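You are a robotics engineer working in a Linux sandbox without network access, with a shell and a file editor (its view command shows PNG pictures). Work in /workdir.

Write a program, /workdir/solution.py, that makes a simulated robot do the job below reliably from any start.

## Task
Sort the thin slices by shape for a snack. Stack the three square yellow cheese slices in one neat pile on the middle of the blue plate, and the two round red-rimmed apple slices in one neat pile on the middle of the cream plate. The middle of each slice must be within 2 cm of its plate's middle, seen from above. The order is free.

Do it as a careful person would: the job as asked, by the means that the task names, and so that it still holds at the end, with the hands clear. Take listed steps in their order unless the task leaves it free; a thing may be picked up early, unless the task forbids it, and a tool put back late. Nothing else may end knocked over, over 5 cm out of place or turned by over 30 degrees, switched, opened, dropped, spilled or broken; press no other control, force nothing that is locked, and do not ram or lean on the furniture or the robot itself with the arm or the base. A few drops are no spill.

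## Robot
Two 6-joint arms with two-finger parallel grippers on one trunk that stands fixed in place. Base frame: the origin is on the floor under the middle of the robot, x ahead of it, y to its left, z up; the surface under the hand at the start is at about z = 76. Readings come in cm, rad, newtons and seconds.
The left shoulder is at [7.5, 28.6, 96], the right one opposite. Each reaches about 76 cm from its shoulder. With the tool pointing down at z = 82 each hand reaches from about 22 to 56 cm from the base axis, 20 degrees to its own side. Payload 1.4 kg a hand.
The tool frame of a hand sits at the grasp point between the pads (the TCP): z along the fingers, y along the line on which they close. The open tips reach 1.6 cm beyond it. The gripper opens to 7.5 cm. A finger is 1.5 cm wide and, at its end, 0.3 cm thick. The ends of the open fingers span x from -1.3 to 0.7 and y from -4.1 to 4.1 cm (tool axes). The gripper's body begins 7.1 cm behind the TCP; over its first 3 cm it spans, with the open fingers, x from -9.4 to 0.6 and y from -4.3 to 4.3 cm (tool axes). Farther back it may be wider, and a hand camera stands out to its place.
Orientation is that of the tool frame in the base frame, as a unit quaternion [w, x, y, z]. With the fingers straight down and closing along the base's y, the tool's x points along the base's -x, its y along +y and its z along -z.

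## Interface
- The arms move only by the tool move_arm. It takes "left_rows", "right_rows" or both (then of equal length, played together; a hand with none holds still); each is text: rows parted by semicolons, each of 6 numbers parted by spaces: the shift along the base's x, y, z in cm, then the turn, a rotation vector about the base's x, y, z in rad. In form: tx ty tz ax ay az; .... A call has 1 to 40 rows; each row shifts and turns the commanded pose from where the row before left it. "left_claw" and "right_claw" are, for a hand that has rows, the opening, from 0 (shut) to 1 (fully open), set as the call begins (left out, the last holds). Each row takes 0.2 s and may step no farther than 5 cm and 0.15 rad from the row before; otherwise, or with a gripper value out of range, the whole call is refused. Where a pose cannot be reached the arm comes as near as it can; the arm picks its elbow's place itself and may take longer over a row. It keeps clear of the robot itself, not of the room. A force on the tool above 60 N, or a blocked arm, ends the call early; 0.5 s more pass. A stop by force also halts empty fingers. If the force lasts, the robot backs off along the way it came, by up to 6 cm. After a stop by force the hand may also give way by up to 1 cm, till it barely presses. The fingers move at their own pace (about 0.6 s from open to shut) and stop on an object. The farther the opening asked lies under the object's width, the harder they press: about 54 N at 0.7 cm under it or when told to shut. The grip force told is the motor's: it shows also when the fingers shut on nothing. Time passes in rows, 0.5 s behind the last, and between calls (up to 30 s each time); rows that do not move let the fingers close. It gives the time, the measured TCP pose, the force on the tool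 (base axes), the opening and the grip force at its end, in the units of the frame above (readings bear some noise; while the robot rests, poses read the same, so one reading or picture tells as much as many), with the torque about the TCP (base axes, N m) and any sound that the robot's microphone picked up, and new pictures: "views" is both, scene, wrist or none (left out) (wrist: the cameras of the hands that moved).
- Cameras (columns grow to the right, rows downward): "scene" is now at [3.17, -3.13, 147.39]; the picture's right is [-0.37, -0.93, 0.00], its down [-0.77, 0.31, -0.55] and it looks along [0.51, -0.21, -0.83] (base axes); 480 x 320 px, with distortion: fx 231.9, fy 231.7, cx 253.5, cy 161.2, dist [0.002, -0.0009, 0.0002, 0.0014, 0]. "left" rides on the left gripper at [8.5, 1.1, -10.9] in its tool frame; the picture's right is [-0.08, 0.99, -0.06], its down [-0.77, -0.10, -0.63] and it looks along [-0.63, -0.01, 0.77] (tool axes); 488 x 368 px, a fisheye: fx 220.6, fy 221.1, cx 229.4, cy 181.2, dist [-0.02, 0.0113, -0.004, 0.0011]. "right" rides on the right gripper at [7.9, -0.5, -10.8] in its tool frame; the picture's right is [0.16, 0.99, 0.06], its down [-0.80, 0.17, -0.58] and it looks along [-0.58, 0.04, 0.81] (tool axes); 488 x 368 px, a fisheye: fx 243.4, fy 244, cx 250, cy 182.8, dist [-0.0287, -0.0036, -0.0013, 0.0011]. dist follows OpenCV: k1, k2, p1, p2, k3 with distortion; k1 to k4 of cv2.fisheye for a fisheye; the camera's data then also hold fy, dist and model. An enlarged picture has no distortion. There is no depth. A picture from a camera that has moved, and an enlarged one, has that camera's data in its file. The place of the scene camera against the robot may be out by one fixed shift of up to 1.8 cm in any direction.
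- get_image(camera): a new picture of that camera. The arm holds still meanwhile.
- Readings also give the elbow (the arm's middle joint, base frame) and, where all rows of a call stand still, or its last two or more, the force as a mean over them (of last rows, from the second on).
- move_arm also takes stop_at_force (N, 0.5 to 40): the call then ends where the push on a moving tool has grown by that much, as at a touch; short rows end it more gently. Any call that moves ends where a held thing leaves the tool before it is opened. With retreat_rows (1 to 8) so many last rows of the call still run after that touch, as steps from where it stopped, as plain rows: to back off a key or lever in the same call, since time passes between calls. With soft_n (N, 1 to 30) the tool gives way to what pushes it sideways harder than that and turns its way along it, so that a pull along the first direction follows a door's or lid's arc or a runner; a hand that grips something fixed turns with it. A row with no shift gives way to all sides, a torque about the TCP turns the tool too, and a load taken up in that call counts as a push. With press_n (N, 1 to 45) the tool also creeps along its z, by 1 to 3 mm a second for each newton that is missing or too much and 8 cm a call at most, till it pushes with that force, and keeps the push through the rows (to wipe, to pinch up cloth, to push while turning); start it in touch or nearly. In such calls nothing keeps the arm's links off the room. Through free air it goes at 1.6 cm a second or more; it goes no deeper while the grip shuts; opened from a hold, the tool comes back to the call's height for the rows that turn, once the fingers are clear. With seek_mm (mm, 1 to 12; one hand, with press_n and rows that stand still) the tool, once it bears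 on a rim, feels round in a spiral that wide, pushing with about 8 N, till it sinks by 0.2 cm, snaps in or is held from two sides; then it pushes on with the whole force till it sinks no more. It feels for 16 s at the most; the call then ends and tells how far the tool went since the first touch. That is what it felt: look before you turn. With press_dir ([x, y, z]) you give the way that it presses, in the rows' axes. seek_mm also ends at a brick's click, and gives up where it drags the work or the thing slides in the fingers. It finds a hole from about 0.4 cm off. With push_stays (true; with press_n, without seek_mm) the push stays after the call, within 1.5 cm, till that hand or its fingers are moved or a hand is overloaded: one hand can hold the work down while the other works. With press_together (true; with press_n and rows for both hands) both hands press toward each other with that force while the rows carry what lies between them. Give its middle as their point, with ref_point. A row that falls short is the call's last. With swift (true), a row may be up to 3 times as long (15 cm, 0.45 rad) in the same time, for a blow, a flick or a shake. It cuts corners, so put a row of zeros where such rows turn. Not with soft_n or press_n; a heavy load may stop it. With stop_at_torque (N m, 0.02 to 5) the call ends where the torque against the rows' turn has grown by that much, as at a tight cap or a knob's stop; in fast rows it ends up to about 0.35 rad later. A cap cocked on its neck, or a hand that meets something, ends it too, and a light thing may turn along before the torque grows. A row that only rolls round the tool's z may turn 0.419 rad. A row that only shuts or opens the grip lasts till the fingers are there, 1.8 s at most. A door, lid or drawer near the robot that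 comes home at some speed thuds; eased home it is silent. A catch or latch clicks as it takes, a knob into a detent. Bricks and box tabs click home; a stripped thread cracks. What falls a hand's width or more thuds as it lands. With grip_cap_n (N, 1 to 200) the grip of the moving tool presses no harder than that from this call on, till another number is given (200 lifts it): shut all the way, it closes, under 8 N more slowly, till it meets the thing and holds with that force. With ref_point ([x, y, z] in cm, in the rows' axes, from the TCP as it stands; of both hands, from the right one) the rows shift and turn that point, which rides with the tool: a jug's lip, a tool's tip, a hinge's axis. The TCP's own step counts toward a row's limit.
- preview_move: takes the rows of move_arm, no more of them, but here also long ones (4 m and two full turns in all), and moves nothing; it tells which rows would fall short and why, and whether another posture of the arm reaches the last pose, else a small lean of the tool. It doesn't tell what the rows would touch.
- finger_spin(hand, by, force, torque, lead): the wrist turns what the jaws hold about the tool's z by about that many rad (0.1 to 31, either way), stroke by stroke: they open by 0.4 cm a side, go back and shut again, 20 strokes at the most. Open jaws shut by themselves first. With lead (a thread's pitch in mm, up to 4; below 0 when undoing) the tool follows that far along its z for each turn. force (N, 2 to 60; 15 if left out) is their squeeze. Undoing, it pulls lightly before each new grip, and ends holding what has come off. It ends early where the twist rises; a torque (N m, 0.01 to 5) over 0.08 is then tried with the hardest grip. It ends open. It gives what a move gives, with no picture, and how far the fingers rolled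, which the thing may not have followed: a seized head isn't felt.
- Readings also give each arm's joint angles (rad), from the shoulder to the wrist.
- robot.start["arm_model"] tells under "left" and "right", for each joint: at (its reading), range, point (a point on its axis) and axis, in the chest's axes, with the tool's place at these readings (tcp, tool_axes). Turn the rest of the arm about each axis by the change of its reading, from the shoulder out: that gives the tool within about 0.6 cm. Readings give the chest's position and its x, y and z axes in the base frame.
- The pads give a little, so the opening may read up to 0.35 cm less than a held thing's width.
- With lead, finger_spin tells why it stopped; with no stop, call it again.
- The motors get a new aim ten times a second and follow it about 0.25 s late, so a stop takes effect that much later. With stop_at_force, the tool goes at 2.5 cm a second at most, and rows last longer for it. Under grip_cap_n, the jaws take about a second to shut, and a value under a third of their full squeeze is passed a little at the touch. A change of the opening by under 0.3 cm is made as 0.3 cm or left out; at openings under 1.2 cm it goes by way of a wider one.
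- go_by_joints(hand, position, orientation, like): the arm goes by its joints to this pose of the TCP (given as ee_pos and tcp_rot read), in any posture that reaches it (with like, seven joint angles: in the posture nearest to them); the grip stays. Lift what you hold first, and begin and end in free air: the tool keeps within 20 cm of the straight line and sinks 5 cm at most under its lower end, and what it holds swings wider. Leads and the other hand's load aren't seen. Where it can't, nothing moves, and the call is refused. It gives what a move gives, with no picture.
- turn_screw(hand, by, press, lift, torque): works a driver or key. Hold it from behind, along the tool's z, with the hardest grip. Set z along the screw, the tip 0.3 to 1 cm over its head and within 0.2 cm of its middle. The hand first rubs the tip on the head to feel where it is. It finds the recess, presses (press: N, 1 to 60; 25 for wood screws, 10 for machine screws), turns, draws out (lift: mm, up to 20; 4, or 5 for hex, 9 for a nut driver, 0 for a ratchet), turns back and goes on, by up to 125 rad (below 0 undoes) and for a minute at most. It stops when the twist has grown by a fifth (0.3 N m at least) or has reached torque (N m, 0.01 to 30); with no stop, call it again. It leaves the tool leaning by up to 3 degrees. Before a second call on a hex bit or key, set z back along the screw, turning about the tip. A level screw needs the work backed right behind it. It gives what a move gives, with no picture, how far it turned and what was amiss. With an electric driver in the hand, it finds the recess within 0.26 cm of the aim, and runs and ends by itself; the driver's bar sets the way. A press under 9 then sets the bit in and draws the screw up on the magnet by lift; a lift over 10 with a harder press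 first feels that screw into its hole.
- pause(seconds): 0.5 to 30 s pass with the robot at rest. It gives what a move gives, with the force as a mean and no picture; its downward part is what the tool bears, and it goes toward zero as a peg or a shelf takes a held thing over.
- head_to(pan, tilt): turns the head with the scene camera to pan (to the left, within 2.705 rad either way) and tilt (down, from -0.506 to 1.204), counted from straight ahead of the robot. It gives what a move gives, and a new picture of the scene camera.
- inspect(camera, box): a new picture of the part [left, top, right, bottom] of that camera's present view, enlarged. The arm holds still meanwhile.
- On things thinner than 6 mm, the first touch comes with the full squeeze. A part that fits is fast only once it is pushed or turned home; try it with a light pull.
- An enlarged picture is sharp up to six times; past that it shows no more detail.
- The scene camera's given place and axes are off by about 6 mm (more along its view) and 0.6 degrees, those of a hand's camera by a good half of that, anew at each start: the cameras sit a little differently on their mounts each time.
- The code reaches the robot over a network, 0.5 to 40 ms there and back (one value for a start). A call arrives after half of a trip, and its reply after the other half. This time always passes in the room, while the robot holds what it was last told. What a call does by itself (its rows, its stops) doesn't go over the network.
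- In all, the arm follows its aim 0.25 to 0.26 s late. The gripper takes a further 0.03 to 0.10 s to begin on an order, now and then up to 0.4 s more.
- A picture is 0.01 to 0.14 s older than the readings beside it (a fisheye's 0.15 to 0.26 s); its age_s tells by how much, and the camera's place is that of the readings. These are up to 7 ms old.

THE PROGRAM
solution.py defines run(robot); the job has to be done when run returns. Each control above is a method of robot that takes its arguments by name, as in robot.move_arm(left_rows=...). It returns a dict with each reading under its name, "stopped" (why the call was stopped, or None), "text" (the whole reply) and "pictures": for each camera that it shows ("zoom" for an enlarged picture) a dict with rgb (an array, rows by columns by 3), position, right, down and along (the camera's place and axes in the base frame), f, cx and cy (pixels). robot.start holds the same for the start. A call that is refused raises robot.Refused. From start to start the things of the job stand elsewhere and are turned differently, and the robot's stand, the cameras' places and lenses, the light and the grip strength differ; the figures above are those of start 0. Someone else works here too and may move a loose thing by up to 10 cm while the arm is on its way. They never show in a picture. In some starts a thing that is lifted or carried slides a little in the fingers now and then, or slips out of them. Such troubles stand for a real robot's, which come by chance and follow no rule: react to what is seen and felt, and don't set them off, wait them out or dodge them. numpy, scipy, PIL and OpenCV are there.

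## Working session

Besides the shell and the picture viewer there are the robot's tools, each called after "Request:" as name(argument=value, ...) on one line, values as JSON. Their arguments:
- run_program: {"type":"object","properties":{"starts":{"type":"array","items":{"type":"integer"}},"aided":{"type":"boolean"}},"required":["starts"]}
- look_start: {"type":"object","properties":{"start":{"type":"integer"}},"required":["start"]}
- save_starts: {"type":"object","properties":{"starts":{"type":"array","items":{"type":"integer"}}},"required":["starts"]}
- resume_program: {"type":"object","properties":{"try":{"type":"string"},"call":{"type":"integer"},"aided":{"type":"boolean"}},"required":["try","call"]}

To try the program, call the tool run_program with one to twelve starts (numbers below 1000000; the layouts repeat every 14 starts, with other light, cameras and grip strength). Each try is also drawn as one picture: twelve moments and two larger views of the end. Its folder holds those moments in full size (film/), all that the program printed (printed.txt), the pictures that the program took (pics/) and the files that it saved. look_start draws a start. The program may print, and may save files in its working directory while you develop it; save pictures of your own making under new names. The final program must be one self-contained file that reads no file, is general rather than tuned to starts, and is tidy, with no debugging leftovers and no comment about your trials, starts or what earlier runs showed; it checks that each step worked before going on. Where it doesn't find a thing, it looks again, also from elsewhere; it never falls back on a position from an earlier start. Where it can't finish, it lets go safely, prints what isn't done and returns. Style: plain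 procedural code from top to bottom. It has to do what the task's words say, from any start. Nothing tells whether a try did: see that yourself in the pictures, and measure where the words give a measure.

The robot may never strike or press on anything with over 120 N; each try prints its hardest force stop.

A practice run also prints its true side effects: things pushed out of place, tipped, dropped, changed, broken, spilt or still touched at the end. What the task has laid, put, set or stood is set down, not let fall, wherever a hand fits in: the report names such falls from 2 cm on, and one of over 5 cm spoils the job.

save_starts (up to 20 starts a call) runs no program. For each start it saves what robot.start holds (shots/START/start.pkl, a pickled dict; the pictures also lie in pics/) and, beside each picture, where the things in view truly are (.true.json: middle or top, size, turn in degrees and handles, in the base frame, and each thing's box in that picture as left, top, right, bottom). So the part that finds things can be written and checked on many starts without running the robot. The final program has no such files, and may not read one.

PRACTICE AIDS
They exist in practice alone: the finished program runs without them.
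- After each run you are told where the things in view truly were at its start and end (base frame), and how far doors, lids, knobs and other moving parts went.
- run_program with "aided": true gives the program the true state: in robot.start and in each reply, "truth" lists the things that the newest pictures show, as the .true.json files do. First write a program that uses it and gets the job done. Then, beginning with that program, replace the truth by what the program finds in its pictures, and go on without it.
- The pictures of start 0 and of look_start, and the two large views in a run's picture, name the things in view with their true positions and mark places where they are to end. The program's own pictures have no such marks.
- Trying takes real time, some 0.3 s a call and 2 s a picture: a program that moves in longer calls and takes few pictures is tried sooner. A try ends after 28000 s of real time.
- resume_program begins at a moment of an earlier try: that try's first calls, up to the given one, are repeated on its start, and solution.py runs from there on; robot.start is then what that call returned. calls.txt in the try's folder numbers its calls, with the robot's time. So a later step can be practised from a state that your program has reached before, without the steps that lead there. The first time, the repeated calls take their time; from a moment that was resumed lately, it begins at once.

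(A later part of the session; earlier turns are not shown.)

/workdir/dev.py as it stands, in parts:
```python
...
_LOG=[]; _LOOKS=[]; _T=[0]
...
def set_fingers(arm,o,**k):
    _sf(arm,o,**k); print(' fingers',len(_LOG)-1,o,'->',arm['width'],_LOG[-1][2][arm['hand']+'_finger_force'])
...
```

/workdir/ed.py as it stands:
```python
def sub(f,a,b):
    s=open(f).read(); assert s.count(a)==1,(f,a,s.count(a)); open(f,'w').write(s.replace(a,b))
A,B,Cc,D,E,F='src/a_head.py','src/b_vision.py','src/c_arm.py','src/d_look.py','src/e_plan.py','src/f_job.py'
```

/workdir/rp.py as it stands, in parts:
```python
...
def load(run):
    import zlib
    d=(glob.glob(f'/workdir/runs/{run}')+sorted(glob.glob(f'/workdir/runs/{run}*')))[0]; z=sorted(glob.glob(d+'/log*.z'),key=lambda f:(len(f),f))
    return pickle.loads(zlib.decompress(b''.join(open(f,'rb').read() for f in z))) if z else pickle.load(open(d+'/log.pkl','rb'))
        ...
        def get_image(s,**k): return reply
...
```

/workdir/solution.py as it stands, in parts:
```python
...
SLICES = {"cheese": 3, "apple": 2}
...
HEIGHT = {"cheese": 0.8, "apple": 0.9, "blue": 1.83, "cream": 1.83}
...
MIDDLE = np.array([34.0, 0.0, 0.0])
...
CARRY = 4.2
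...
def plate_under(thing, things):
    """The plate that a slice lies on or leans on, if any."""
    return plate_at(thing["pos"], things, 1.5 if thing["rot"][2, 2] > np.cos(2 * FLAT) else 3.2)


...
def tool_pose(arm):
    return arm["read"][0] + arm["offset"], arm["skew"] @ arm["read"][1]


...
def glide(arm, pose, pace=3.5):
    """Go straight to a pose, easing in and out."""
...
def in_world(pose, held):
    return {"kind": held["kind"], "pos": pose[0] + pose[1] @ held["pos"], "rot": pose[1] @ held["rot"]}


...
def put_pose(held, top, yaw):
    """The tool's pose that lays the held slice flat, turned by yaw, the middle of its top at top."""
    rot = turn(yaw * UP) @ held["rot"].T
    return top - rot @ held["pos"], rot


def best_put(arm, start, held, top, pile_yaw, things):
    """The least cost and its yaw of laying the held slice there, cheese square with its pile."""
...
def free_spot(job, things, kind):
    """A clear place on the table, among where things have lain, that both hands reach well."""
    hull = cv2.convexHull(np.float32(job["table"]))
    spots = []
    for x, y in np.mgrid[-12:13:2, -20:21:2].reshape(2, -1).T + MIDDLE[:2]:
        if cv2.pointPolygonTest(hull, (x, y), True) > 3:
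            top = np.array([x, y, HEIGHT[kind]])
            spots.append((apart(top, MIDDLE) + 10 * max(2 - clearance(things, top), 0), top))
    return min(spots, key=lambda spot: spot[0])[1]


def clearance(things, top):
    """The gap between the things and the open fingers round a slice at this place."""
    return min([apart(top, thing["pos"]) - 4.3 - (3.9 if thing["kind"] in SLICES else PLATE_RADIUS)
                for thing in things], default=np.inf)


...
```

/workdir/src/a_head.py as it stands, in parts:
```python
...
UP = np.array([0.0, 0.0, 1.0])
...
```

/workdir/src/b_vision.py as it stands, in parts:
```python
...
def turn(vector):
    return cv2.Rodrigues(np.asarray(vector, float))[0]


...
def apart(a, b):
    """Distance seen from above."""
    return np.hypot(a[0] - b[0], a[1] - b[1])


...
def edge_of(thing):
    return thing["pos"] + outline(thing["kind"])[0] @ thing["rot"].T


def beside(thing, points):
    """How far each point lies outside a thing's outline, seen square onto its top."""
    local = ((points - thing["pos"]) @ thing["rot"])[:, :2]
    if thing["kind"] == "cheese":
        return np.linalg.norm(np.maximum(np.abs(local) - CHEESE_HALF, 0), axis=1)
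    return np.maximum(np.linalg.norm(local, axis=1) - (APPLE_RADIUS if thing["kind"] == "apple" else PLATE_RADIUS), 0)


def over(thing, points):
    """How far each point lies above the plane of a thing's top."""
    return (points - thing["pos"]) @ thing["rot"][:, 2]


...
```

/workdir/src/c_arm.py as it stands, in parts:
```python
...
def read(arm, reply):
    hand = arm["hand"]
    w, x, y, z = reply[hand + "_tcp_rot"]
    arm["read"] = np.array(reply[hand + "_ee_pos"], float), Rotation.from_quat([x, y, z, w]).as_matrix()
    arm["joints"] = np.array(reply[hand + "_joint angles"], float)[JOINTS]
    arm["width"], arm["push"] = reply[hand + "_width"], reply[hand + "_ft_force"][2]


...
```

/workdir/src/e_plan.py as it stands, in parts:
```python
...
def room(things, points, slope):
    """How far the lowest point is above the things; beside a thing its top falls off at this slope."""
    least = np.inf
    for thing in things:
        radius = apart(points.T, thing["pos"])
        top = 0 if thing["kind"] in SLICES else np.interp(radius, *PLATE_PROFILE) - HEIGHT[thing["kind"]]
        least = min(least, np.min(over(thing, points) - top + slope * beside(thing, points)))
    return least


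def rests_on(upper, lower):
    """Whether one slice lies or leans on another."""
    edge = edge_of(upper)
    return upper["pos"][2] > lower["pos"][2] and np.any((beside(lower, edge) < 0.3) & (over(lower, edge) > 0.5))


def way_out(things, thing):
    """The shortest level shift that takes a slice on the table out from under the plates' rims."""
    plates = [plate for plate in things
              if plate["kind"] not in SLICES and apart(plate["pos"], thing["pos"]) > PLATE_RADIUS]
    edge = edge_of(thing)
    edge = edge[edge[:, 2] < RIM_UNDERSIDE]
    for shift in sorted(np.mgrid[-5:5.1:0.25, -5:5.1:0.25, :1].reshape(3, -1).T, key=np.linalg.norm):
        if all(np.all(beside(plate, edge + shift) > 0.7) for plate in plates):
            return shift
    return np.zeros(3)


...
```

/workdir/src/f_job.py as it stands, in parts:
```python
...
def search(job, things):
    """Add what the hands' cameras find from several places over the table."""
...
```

```bash
cd /workdir && sed -i 's/^def over(thing/def height_over(thing/' src/b_vision.py && sed -i 's/np.min(over(thing/np.min(height_over(thing/; s/& (over(lower/\& (height_over(lower/' src/e_plan.py && cat > /tmp/e2.py <<'EOF'
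from ed import *
sub(E,'''    edge = edge_of(upper)
    return upper["pos"][2] > lower["pos"][2] and np.any((beside(lower, edge) < 0.3) & (height_over(lower, edge) > 0.5))
''','''    edge = edge_of(upper)
    overlap = edge[beside(lower, edge) < 0.3]
    return upper["pos"][2] > lower["pos"][2] and np.any(height_over(lower, overlap) > 0.5)
''')
EOF
PYTHONPATH=. python3 /tmp/e2.py; awk 'length>120{print FILENAME": "FNR}' src/*.py; ls shots/0 shots/0/pics; python3 -c "
import json;print(json.dumps(json.load(open('shots/0/pics/000_scene.true.json')))[:2500])"; sed -n '/look 60[0-9]/,/FAIL carry 635/p' runs/021_start21/printed.txt | cut -c1-260 | head -60
```

```text
shots/0:
pics
start.pkl

shots/0/pics:
000_left.json
000_left.png
000_left.true.json
000_right.json
000_right.png
000_right.true.json
000_scene.json
000_scene.png
000_scene.true.json
{"time_s": 0.0, "things": [{"name": "raclette cheese slice", "centre": [34.4, 11.4, 76.4], "size": [5.8, 5.2, 0.8], "yaw": 109.0, "tilt": 0, "foot_top_z": [76.0, 76.8], "box": [160, 210, 186, 235]}, {"name": "side plate", "centre": [49.6, 6.2, 77.1], "size": [19.0, 19.0, 2.2], "yaw": -176.0, "tilt": 0, "foot_top_z": [76.0, 78.1], "box": [161, 152, 205, 200]}, {"name": "raclette cheese slice", "centre": [33.8, -5.4, 76.4], "size": [5.8, 5.2, 0.8], "yaw": 169.0, "tilt": 0, "foot_top_z": [76.0, 76.8], "box": [215, 193, 234, 214]}, {"name": "raclette cheese slice", "centre": [34.3, -24.7, 76.4], "size": [5.8, 5.2, 0.8], "yaw": 157.0, "tilt": 0, "foot_top_z": [76.0, 76.8], "box": [270, 174, 287, 190]}, {"name": "apple slice", "centre": [25.6, -3.1, 76.4], "size": [6.4, 6.4, 0.9], "yaw": -177.0, "tilt": 0, "foot_top_z": [76.0, 76.9], "box": [215, 219, 237, 241]}, {"name": "side plate", "centre": [50.5, -18.6, 77.1], "size": [19.0, 19.0,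 2.2], "yaw": 178.0, "tilt": 0, "foot_top_z": [76.0, 78.1], "box": [218, 130, 270, 172]}, {"name": "apple slice", "centre": [34.0, -16.2, 76.4], "size": [6.4, 6.4, 0.9], "yaw": 165.0, "tilt": 0, "foot_top_z": [76.0, 76.9], "box": [246, 182, 265, 201]}]}
 look 602 960s l tip [49.75  8.2   8.14] hd 13 pt 25 off -76.25 skew [ 2.49 -0.04] w 7.50 0.0N 
       cr(53.1,-6.2,1.62 y0 t0 s0.95 v0.7 r24) bl(58.1,17.0,1.82 y0 t0 s0.76 v0.9 r28) ap(52.6,-6.4,2.24 y0 t0 s1.00 v1.0 r24) ch(50.4,7.8,0.93 y15 t0 s1.00 v1.0 r20) ch(58.3,17.3,2.20 y166 t0 s1.00 v0.8 r27)
PLAN 0.2s None
FAIL approach 602
SURVEY 605 bl(58.2,17.3,1.83 y0 t0 s1.00 v1.0 r89) cr(51.6,-5.8,1.83 y0 t0 s1.00 v1.0 r83) ap(51.5,-5.9,2.20 y0 t0 s1.00 v1.0 r84) ch(57.9,17.5,2.20 y165 t0 s0.98 v1.0 r89) ch(49.8,8.2,0.80 y14 t0 s0.95 v1.0 r83)
PLAN 0.3s ('left', 'ch(49.8,8.2,0.80 y14 t0 s0.95 v1.0 r83)', 'cost 16.9 hd 14 pitch 25 puthd -13', None)
 look 608 975s l tip [49.58  8.42  7.61] hd 13 pt 25 off -76.34 skew [ 2.66 -0.22] w 7.50 0.1N 
       cr(52.5,-6.2,1.87 y0 t0 s1.00 v0.6 r23) bl(58.6,17.1,1.89 y0 t0 s0.94 v0.9 r28) ap(52.6,-6.3,2.14 y0 t0 s1.00 v1.0 r23) ch(50.5,7.8,0.83 y15 t0 s1.00 v1.0 r20) ch(58.2,17.2,2.20 y167 t0 s1.00 v0.8 r27)
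PLAN 0.2s ('left', 'ch(50.5,7.8,0.83 y15 t0 s1.00 v1.0 r20)', 'cost 17.0 hd 15 pitch 25 puthd -13', None)
 look 613 981s l tip [50.36  7.72  1.83] hd 15 pt 25 off -76.26 skew [ 2.66 -0.18] w 7.50 0.1N 
       cr(52.4,-6.1,2.00 y0 t0 s1.00 v0.5 r19) ch(50.6,7.9,0.76 y15 t0 s1.00 v1.0 r16) ap(52.7,-6.3,2.18 y0 t0 s0.94 v1.0 r19)
 look 618 987s l tip [50.26  7.89  0.16] hd 15 pt 25 off -76.20 skew [ 2.62 -0.05] w 7.50 0.0N 
       bl(58.8,17.4,1.85 y0 t0 s0.93 v0.7 r25) ch(50.7,8.0,0.77 y15 t0 s1.00 v1.0 r15) ap(52.6,-6.2,2.37 y0 t0 s0.92 v0.8 r19)
 fingers 620 0.0 -> 5.11 7.9
 look 621 992s l tip [50.23  7.9   0.01] hd 15 pt 25 off -76.24 skew [ 2.84 -0.02] w 5.11 7.9N ('held', array([0.05, 0.  , 1.28]), array([-0.31, -0.56]))
       cr(52.6,-6.1,1.89 y0 t0 s1.00 v0.5 r19) bl(58.8,17.3,1.86 y0 t0 s0.91 v0.7 r25) ap(52.8,-6.3,2.24 y0 t0 s0.89 v0.8 r19)
 look 627 1002s l tip [57.75 16.92  4.44] hd -13 pt 24 off -76.34 skew [ 2.98 -0.11] w 5.11 7.5N ('held', array([0.05, 0.  , 1.28]), array([0.69, 0.44]))
       cr(52.9,-5.6,1.83 y0 t0 s1.00 v0.5 r28)
 yaw_under 167.1 -> 167.1
 look 629 1004s l tip [57.79 16.97  4.51] hd -13 pt 24 off -76.32 skew [ 2.89 -0.08] w 5.11 7.4N ('held', array([0.05, 0.  , 1.28]), array([0.7 , 0.52]))
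       cr(53.0,-5.6,1.83 y0 t0 s1.00 v0.5 r29)
 yaw_under 167.1 -> 167.1
 look 631 1006s l tip [57.92 16.94  4.54] hd -13 pt 24 off -76.33 skew [ 2.95 -0.1 ] w 5.11 7.3N ('held', array([0.05, 0.  , 1.28]), array([0.45, 0.52]))
       cr(52.9,-5.6,1.83 y0 t0 s1.00 v0.5 r28) ap(52.8,-5.6,2.20 y0 t0 s1.00 v0.5 r28)
 yaw_under 167.1 -> 167.1
 look 633 1008s l tip [57.92 16.95  4.54] hd -13 pt 24 off -76.32 skew [ 2.89 -0.08] w 5.11 7.3N ('held', array([0.05, 0.  , 1.28]), array([0.45, 0.58]))
       cr(53.0,-5.6,1.83 y0 t0 s1.00 v0.5 r29) ap(52.8,-5.7,2.20 y0 t0 s1.00 v0.5 r29)
 yaw_under 167.1 -> 167.1
 look 635 1010s l tip [57.92 16.95  4.55] hd -13 pt 24 off -76.32 skew [ 2.85 -0.06] w 5.11 7.6N ('held', array([0.05, 0.  , 1.28]), array([0.46, 0.62]))
       cr(53.0,-5.7,1.83 y0 t0 s1.00 v0.5 r29) ap(52.8,-5.8,2.20 y0 t0 s1.00 v0.5 r28)
 yaw_under 167.1 -> 167.1
FAIL carry 635
```

View /workdir/start0/pics/000_scene.png

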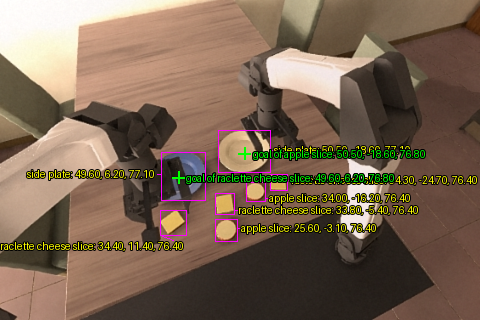

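```bash
cd /workdir && cat src/*.py > /tmp/sol.py && cat > /tmp/g.py <<'EOF'
import sys,json; sys.path.insert(0,'/tmp')
from sol import *
for s in range(14):
    T=json.load(open(f'shots/{s}/pics/000_scene.true.json'))['things']
    th=[dict(kind='cheese' if 'cheese' in t['name'] else 'apple' if 'apple' in t['name'] else 'blue',pos=np.r_[t['centre'][:2],0.8],rot=turn(np.radians(t['yaw'])*UP)) for t in T]
    g=min(beside(p,edge_of(t)).min() for p in th if p['kind']=='blue' for t in th if t['kind']!='blue')
    pl=[p for p in th if p['kind']=='blue']
    print(s,len(th),'min gap %.1f'%g, 'plates %.1f'%apart(pl[0]['pos'],pl[-1]['pos']))
c=dict(kind='cheese',pos=np.array([50.7,8.0,0.77]),rot=turn(np.radians(15)*UP))
P=[dict(kind='blue',pos=np.array([58.8,17.4,1.85]),rot=np.eye(3)),dict(kind='cream',pos=np.array([52.6,-6.1,1.85]),rot=np.eye(3))]
import time;t=time.time();print(way_out(P,c),time.time()-t)
EOF
python3 /tmp/g.py; sed -n 595,625p runs/021_start21/calls.txt | cut -c1-150
```

```text
0 7 min gap 2.9 plates 24.8
1 7 min gap 6.5 plates 23.2
2 7 min gap 5.2 plates 21.5
3 7 min gap 3.3 plates 23.9
4 7 min gap 4.9 plates 24.5
5 7 min gap 7.0 plates 24.8
6 7 min gap 4.5 plates 23.8
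7 7 min gap 4.5 plates 24.1
8 7 min gap 3.8 plates 24.0
9 7 min gap 7.6 plates 21.0
10 7 min gap 3.2 plates 25.0
11 7 min gap 2.2 plates 22.5
12 7 min gap 3.4 plates 23.8
13 7 min gap 2.3 plates 21.4
[-1.25 -1.    0.  ] 0.004853010177612305
595 943.1 s move_arm
596 943.8 s move_arm
597 950.3 s move_arm
598 951.5 s head_to
599 951.5 s inspect
600 952.8 s preview_move
601 958.7 s move_arm
602 959.5 s move_arm
603 966.1 s move_arm
604 967.1 s head_to
605 967.1 s inspect
606 968.6 s preview_move
607 974.3 s move_arm
608 975.0 s move_arm
609 976.1 s preview_move
610 977.8 s move_arm
611 979.5 s move_arm
612 980.6 s move_arm
613 981.3 s move_arm
614 983.2 s move_arm
615 984.1 s move_arm
616 985.2 s move_arm
617 986.2 s move_arm
618 986.9 s move_arm
619 990.5 s move_arm
620 991.2 s move_arm
621 991.9 s move_arm
622 994.6 s move_arm
623 995.9 s move_arm
624 996.8 s move_arm
625 998.1 s move_arm
```

```bash
cd /workdir && cat > /tmp/e3.py <<'EOF'
from ed import *
sub(E,'np.mgrid[-5:5.1:0.25, -5:5.1:0.25, :1]','np.mgrid[-6:6.1:0.5, -6:6.1:0.5, :1]')
sub(E,'edge + shift) > 0.7)','edge + shift) > 1.2)')
EOF
PYTHONPATH=. python3 /tmp/e3.py
cat > mkres.py <<'EOF'
import sys,pickle,numpy as np
s=pickle.load(open(f'shots/{sys.argv[1]}/start.pkl','rb'))
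def lit(o):
    if isinstance(o,dict): return {k:lit(v) for k,v in o.items()}
    if isinstance(o,(list,tuple,np.ndarray)): return [lit(v) for v in o]
    return o.item() if hasattr(o,'item') else o
print('''
_run2=run
class _Res:
    def __init__(s,r):
        s.r=r; s.Refused=r.Refused; st=dict(r.start); print('resume keys',list(st))
        st.setdefault('arm_model',%r); st.setdefault('chest position',%r)
        st['pictures']={h:r.get_image(camera=h)['pictures'][h] for h in ('left','right','scene')}
        s.start=st
    def __getattr__(s,n): return getattr(s.r,n)
def run(robot): _run2(_Res(robot))
'''%(lit(s['arm_model']),lit(s['chest position'])))
EOF
cat >> dev.py <<'EOF'
_wo=way_out
def way_out(things,thing):
    o=_wo(things,thing)
    if np.any(o): print('DID way_out',o)
    return o
EOF
(cat src/*.py dev.py; python3 mkres.py 21) > solution.py; python3 -c "import solution"
```

```text
(no output)
```

Request:
resume_program(try="021_start21", call=597, aided=true)

```text
start 21: the program ran to its end; ended at 1000 s after 28 calls; force stops 0; side effects: none; picture: runs/022_start21/film.png
truly, at the start (base frame, cm): raclette cheese slice middle [36.1, 32.5, 76.7], turned -20.0 degrees; side plate middle [58.9, 17.2, 77.4], turned -167.0 degrees; raclette cheese slice middle [27.6, 4.9, 76.7], turned -178.0 degrees; raclette cheese slice middle [35.8, -12.1, 76.7], turned 174.0 degrees; apple slice middle [26.4, 23.2, 76.7], turned 21.0 degrees; side plate middle [52.3, -6.0, 77.4], turned 164.0 degrees; apple slice middle [28.4, -3.7, 76.7], turned -38.0 degrees
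truly, at the end (base frame, cm): raclette cheese slice middle [59.2, 17.2, 77.2], turned -14.0 degrees; side plate middle [58.9, 17.2, 77.4], turned -167.0 degrees; raclette cheese slice middle [58.9, 17.5, 78.0], turned 165.0 degrees; raclette cheese slice middle [50.6, 8.0, 76.7], turned -166.0 degrees; apple slice middle [52.2, -6.1, 78.1], turned 42.0 degrees; side plate middle [52.3, -6.0, 77.4], turned 164.0 degrees; apple slice middle [52.8, -6.7, 77.2], turned -83.0 degrees
```

```bash
cd /workdir && cut -c1-260 runs/022_start21/printed.txt | head -60
```

```text
resume keys ['stopped', 'text', 'time_s', 'left_ee_pos', 'left_tcp_rot', 'left_ft_force', 'left_moment', 'left_width', 'left_finger_force', 'left_joint angles', 'left_elbow', 'right_ee_pos', 'right_tcp_rot', 'right_ft_force', 'right_moment', 'right_width', 'ri
SURVEY 4 bl(58.3,17.3,1.83 y0 t0 s1.00 v1.0 r89) cr(51.7,-5.8,1.83 y0 t0 s1.00 v1.0 r84) ap(51.6,-5.9,2.20 y0 t0 s1.00 v1.0 r84) ch(49.9,8.2,0.80 y14 t0 s0.95 v1.0 r83) ch(58.1,17.6,2.20 y166 t0 s0.92 v1.0 r89)
SURVEY 10 bl(58.4,17.3,1.83 y0 t0 s1.00 v1.0 r90) cr(51.7,-5.8,1.83 y0 t0 s1.00 v1.0 r84) ap(51.7,-6.0,2.20 y0 t0 s1.00 v1.0 r85) ch(58.1,17.5,2.20 y165 t0 s0.94 v1.0 r89) ch(50.0,8.2,0.80 y13 t0 s0.97 v1.0 r84)
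INSPECT apple
 look 13 969s r tip [51.78 -6.15 10.75] hd 29 pt 28 off -75.88 skew [ 0.14 -3.72] w 7.47 0.1N 
       bl(59.6,16.8,1.83 y0 t0 s0.98 v0.8 r38) cr(52.7,-6.4,1.72 y0 t0 s0.93 v0.8 r20) ch(50.9,7.5,0.80 y13 t0 s1.00 v1.0 r28) ap(52.4,-6.5,2.12 y0 t0 s1.00 v1.0 r20) ch(59.0,16.6,2.20 y162 t0 s1.00 v0.8 r37)
 TIDY True apple [-0.26 -0.12  2.23] yaw 180
 look 15 972s r tip [51.55 -5.94  6.16] hd 30 pt 25 off -75.91 skew [ 0.24 -3.6 ] w 7.47 0.0N 
       bl(59.8,16.7,1.83 y0 t0 s0.93 v0.7 r36) cr(52.5,-6.6,1.75 y0 t0 s0.94 v0.8 r17) ch(51.0,7.3,0.83 y13 t0 s1.00 v1.0 r25) ap(52.5,-6.7,2.13 y0 t0 s1.00 v1.0 r17)
 TIDY True apple [-0.03 -0.11  2.21] yaw 180
 pile apple {'cheese': 0, 'apple': 2} set() {'cheese'} [array([-0.03, -0.11,  2.21])]
INSPECT cheese
 look 22 990s l tip [59.84 17.17 10.63] hd -14 pt 30 off -76.36 skew [2.58 0.03] w 7.50 0.1N 
       bl(59.0,17.1,1.83 y0 t0 s1.00 v0.7 r20) ch(58.8,17.4,2.16 y166 t0 s1.00 v1.0 r20)
 TIDY True cheese [-0.25  0.32  2.16] yaw 166
 look 24 994s l tip [59.98 16.79  6.74] hd -15 pt 31 off -76.41 skew [2.75 0.04] w 7.50 0.1N 
       cr(52.8,-5.9,1.83 y0 t0 s1.00 v0.5 r29) bl(59.1,17.4,1.82 y0 t0 s1.00 v0.8 r17) ch(59.0,17.6,2.04 y166 t0 s1.00 v1.0 r17)
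 TIDY True cheese [-0.03  0.27  2.05] yaw 166
 pile cheese {'cheese': 2, 'apple': 2} set() set() [array([-0.03,  0.27,  2.05])]
Traceback (most recent call last):
  File "solution.py", line 1312, in run
    try: _run(L)
         ~~~~^^^
  File "solution.py", line 1232, in run
    move = things and plan(job, things, loose_slices(job, things), arms)
                      ~~~~^^^^^^^^^^^^^^^^^^^^^^^^^^^^^^^^^^^^^^^^^^^^^^
  File "solution.py", line 1278, in plan
    t0=_tm.process_time(); m=_plan(*a)
                             ~~~~~^^^^
  File "solution.py", line 923, in plan
    place, spot = next_place(job, others, kind), free_spot(job, others, kind)
                                                 ~~~~~~~~~^^^^^^^^^^^^^^^^^^^
  File "solution.py", line 883, in free_spot
    return min(spots, key=lambda spot: spot[0])[1]
           ~~~^^^^^^^^^^^^^^^^^^^^^^^^^^^^^^^^^
ValueError: min() iterable argument is empty

CRASH
END calls 26 time 1000.4
                                                                                                                                                                                                                                                                    
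```

```bash
cd /workdir && cat > /tmp/e4.py <<'EOF'
from ed import *
sub(E,'''        if cv2.pointPolygonTest(hull, (x, y), True) > 3:
            top = np.array([x, y, HEIGHT[kind]])
            spots.append((apart(top, MIDDLE) + 10 * max(2 - clearance(things, top), 0), top))
''','''        top = np.array([x, y, HEIGHT[kind]])
        outside = max(3 - cv2.pointPolygonTest(hull, (x, y), True), 0)
        spots.append((apart(top, MIDDLE) + 5 * outside + 20 * max(2 - clearance(things, top), 0), top))
''')
EOF
PYTHONPATH=. python3 /tmp/e4.py
(cat src/*.py dev.py; python3 mkres.py 21) > solution.py; python3 -c "import solution"
```

```text
(no output)
```

Request:
resume_program(try="021_start21", call=597, aided=true)

```text
start 21: the program ran to its end; ended at 1062 s after 70 calls; force stops 0; side effects: none; picture: runs/023_start21/film.png
truly, at the start (base frame, cm): raclette cheese slice middle [36.1, 32.5, 76.7], turned -20.0 degrees; side plate middle [58.9, 17.2, 77.4], turned -167.0 degrees; raclette cheese slice middle [27.6, 4.9, 76.7], turned -178.0 degrees; raclette cheese slice middle [35.8, -12.1, 76.7], turned 174.0 degrees; apple slice middle [26.4, 23.2, 76.7], turned 21.0 degrees; side plate middle [52.3, -6.0, 77.4], turned 164.0 degrees; apple slice middle [28.4, -3.7, 76.7], turned -38.0 degrees
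truly, at the end (base frame, cm): raclette cheese slice middle [59.2, 17.2, 77.2], turned -14.0 degrees; side plate middle [58.9, 17.2, 77.4], turned -167.0 degrees; raclette cheese slice middle [58.9, 17.5, 78.0], turned 165.0 degrees; raclette cheese slice middle [58.7, 17.4, 78.8], turned 165.0 degrees; apple slice middle [52.2, -6.1, 78.1], turned 42.0 degrees; side plate middle [52.3, -6.0, 77.4], turned 164.0 degrees; apple slice middle [52.8, -6.7, 77.2], turned -83.0 degrees
```

```bash
cd /workdir && cat /tmp/slips.py | head -40; python3 - <<'EOF'
import glob,re
rows=[]
for d in sorted(glob.glob('runs/0[12]*')):
    try: L=open(d+'/printed.txt').read().split('\n')
    except: continue
    cur=None;plan=''
    for l in L:
        if l.startswith('PLAN') and 'None' != l.split()[-1]: plan=l
        m=re.match(r' fingers (\d+) 0.0 -> ([\d.]+) ([\d.]+)',l)
        if m and float(m[2])>4:
            pm=re.search(r"\('(\w+)', '(\w\w).*pitch (-?\d+)",plan)
            cur=[d[5:],pm and pm.groups(),int(m[1]),float(m[2]),float(m[3]),''];rows.append(cur)
        if 'held thing left' in l and cur: cur[5]='SLIP '+re.search(r'row \d+',l)[0]
import collections
C=collections.Counter()
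for r in rows:
    k=(r[1] and r[1][1],'long' if r[3]>5.45 else 'short'); C[k,bool(r[5])]+=1
    if r[5]: print(r)
print(sorted(C.items(),key=str))
EOF
```

```text
import glob,re
for f in sorted(glob.glob('/workdir/runs/01[1-9]*/printed.txt')+glob.glob('/workdir/runs/0[2-9]*/printed.txt')):
    out=[]
    for l in open(f):
        m=re.match(r' fingers (\d+) 0.0 -> ([\d.]+) ([\d.]+)',l)
        if m and float(m[2])>4: out.append('%s%.1f'%('s' if float(m[2])<5.45 else 'L' if float(m[2])<6 else 'A',float(m[3])))
        if 'held thing left' in l: out[-1]+='!!'
    print(f.split('/')[3],' '.join(out))
['018_start12', ('left', 'ch', '30'), 120, 5.74, 2.9, 'SLIP row 14']
['018_start9', ('left', 'ch', '10'), 18, 5.14, 3.3, 'SLIP row 4']
['018_start9', ('left', 'ch', '-10'), 137, 5.18, 3.6, 'SLIP row 12']
['018_start9', ('right', 'ch', '5'), 198, 5.14, 5.0, 'SLIP row 5']
['020_start14', ('left', 'ch', '15'), 129, 5.15, 3.4, 'SLIP row 4']
['020_start14', ('left', 'ch', '15'), 198, 5.12, 6.2, 'SLIP row 3']
['020_start18', ('left', 'ch', '10'), 23, 5.17, 3.1, 'SLIP row 2']
['020_start18', ('left', 'ch', '25'), 525, 5.17, 3.1, 'SLIP row 15']
['021_start19', ('left', 'ch', '20'), 97, 5.15, 3.4, 'SLIP row 9']
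['021_start19', ('left', 'ch', '25'), 141, 5.15, 3.0, 'SLIP row 21']
['021_start19', ('left', 'ch', '10'), 326, 5.15, 5.1, 'SLIP row 1']
['021_start21', ('left', 'ch', '25'), 62, 5.76, 3.4, 'SLIP row 19']
['021_start21', ('left', 'ch', '25'), 109, 5.76, 3.6, 'SLIP row 21']
['021_start21', ('left', 'ch', '-10'), 433, 5.78, 4.1, 'SLIP row 9']
[((('ap', 'long'), False), 97), ((('ch', 'long'), False), 66), ((('ch', 'long'), True), 4), ((('ch', 'short'), False), 72), ((('ch', 'short'), True), 10)]
```

```bash
cd /workdir && cat > drop2.py <<'EOF'
_carry=carry; _NC=[0]; _RNG=[None]
def carry(job,arm,things,spot):
    if _RNG[0] is None: _RNG[0]=np.random.default_rng(int(arm['robot'].start['pictures']['scene']['rgb'].sum()))
    if spot is None:
        _NC[0]+=1
        if _NC[0] in (1,4):
            kind=arm['held']['kind']; here=in_world(tool_pose(arm),arm['held'])
            c=sorted([t for t in things if t['kind'] in SLICES and not plate_under(t,things) and apart(t['pos'],here['pos'])>3],key=lambda t:apart(t['pos'],here['pos']))
            if c:
                d=_RNG[0].uniform(0.5,5.5); a=_RNG[0].uniform(0,6.28)
                top=c[0]['pos']*[1,1,0]+[d*np.cos(a),d*np.sin(a),CARRY+HEIGHT[kind]]
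                cost,yaw=best_put(arm,tool_pose(arm),arm['held'],top,None,[])
                if cost<np.inf:
                    glide(arm,put_pose(arm['held'],top,yaw),2.5)
                    set_fingers(arm,1.0); set_fingers(arm,0.0); print('DID DROP',kind,'on',c[0]['kind'],'at %.1f'%d,[(t['name'][:2],t['centre'],t['tilt']) for t in _LOG[-1][2].get('truth',[]) if apart(t['centre'],top)<9])
                    return things,None
    return _carry(job,arm,things,spot)
EOF
cat src/*.py dev.py drop2.py > solution.py; python3 -c "import solution"; df -h /workdir | tail -1; du -sh runs
```

```text
/dev/vda        252G  3.4G   78G   5% /
1.7G	runs
```

Request:
run_program(starts=[24,25,26,27], aided=true)

```text
start 24: the program ran to its end; ended at 500 s after 321 calls; force stops 0; side effects: none; picture: runs/024_start24/film.png
truly, at the start (base frame, cm): raclette cheese slice middle [32.6, 15.5, 77.3], turned 110.0 degrees; side plate middle [54.7, 7.6, 78.0], turned 59.0 degrees; raclette cheese slice middle [32.5, -2.1, 77.3], turned 156.0 degrees; raclette cheese slice middle [30.2, -16.8, 77.3], turned 97.0 degrees; apple slice middle [28.8, 7.3, 77.4], turned -40.0 degrees; side plate middle [45.4, -15.6, 78.0], turned 175.0 degrees; apple slice middle [22.9, -10.6, 77.4], turned -107.0 degrees
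truly, at the end (base frame, cm): raclette cheese slice middle [54.5, 7.6, 78.6], turned 153.0 degrees; side plate middle [54.7, 7.6, 78.0], turned 59.0 degrees; raclette cheese slice middle [54.5, 7.7, 77.8], turned 152.0 degrees; raclette cheese slice middle [54.4, 7.9, 79.4], turned 153.0 degrees; apple slice middle [45.2, -15.8, 77.9], turned -69.0 degrees; side plate middle [45.4, -15.6, 78.0], turned 175.0 degrees; apple slice middle [45.4, -15.5, 78.8], turned -74.0 degrees

start 25: the program ran to its end; ended at 594 s after 386 calls; force stops 0; side effects: none; picture: runs/024_start25/film.png
truly, at the start (base frame, cm): raclette cheese slice middle [42.3, 21.7, 76.9], turned 153.0 degrees; side plate middle [57.5, 12.1, 77.6], turned 179.0 degrees; raclette cheese slice middle [34.1, 7.6, 76.9], turned 61.0 degrees; raclette cheese slice middle [39.9, -17.7, 76.9], turned -96.0 degrees; apple slice middle [42.2, 11.5, 76.9], turned -165.0 degrees; side plate middle [54.7, -10.2, 77.6], turned 166.0 degrees; apple slice middle [40.5, -6.6, 76.9], turned -165.0 degrees
truly, at the end (base frame, cm): raclette cheese slice middle [57.3, 12.2, 77.4], turned 149.0 degrees; side plate middle [57.5, 12.1, 77.6], turned 179.0 degrees; raclette cheese slice middle [57.5, 12.3, 78.2], turned 59.0 degrees; raclette cheese slice middle [57.9, 12.0, 79.0], turned -122.0 degrees; apple slice middle [55.0, -10.5, 78.3], turned -180.0 degrees; side plate middle [54.7, -10.2, 77.6], turned 166.0 degrees; apple slice middle [54.5, -10.2, 77.4], turned -165.0 degrees

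start 26: the program ran to its end; ended at 697 s after 456 calls; force stops 0; side effects: none; picture: runs/024_start26/film.png
truly, at the start (base frame, cm): raclette cheese slice middle [47.2, 20.5, 76.3], turned 24.0 degrees; side plate middle [58.3, 2.6, 77.0], turned -169.0 degrees; raclette cheese slice middle [31.9, -5.9, 76.3], turned 30.0 degrees; raclette cheese slice middle [39.5, -28.0, 76.3], turned 102.0 degrees; apple slice middle [42.6, 4.3, 76.4], turned -30.0 degrees; side plate middle [56.0, -21.1, 77.0], turned 176.0 degrees; apple slice middle [34.4, -16.2, 76.4], turned 147.0 degrees
truly, at the end (base frame, cm): raclette cheese slice middle [58.1, 2.5, 77.6], turned 58.0 degrees; side plate middle [58.3, 2.6, 77.0], turned -169.0 degrees; raclette cheese slice middle [58.2, 2.6, 76.8], turned 58.0 degrees; raclette cheese slice middle [58.2, 2.9, 78.4], turned 58.0 degrees; apple slice middle [56.0, -21.4, 76.9], turned -53.0 degrees; side plate middle [56.0, -21.1, 77.0], turned 176.0 degrees; apple slice middle [55.9, -21.2, 77.8], turned 131.0 degrees

start 27: the program ran to its end; ended at 628 s after 393 calls; force stops 0; side effects: none; picture: runs/024_start27/film.png
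truly, at the start (base frame, cm): raclette cheese slice middle [32.3, 11.7, 76.3], turned -100.0 degrees; side plate middle [47.2, 8.0, 77.0], turned -1.0 degrees; raclette cheese slice middle [27.8, -2.6, 76.3], turned -56.0 degrees; raclette cheese slice middle [31.6, -24.6, 76.3], turned 51.0 degrees; apple slice middle [24.7, 10.9, 76.3], turned -37.0 degrees; side plate middle [48.8, -13.3, 77.0], turned -178.0 degrees; apple slice middle [34.2, -15.0, 76.3], turned 0.0 degrees
truly, at the end (base frame, cm): raclette cheese slice middle [47.3, 8.3, 77.6], turned -45.0 degrees; side plate middle [47.2, 8.0, 77.0], turned -1.0 degrees; raclette cheese slice middle [47.2, 8.0, 76.8], turned -45.0 degrees; raclette cheese slice middle [47.4, 8.0, 78.4], turned 135.0 degrees; apple slice middle [48.7, -13.4, 77.7], turned -84.0 degrees; side plate middle [48.8, -13.3, 77.0], turned -178.0 degrees; apple slice middle [48.6, -13.2, 76.8], turned 11.0 degrees
```

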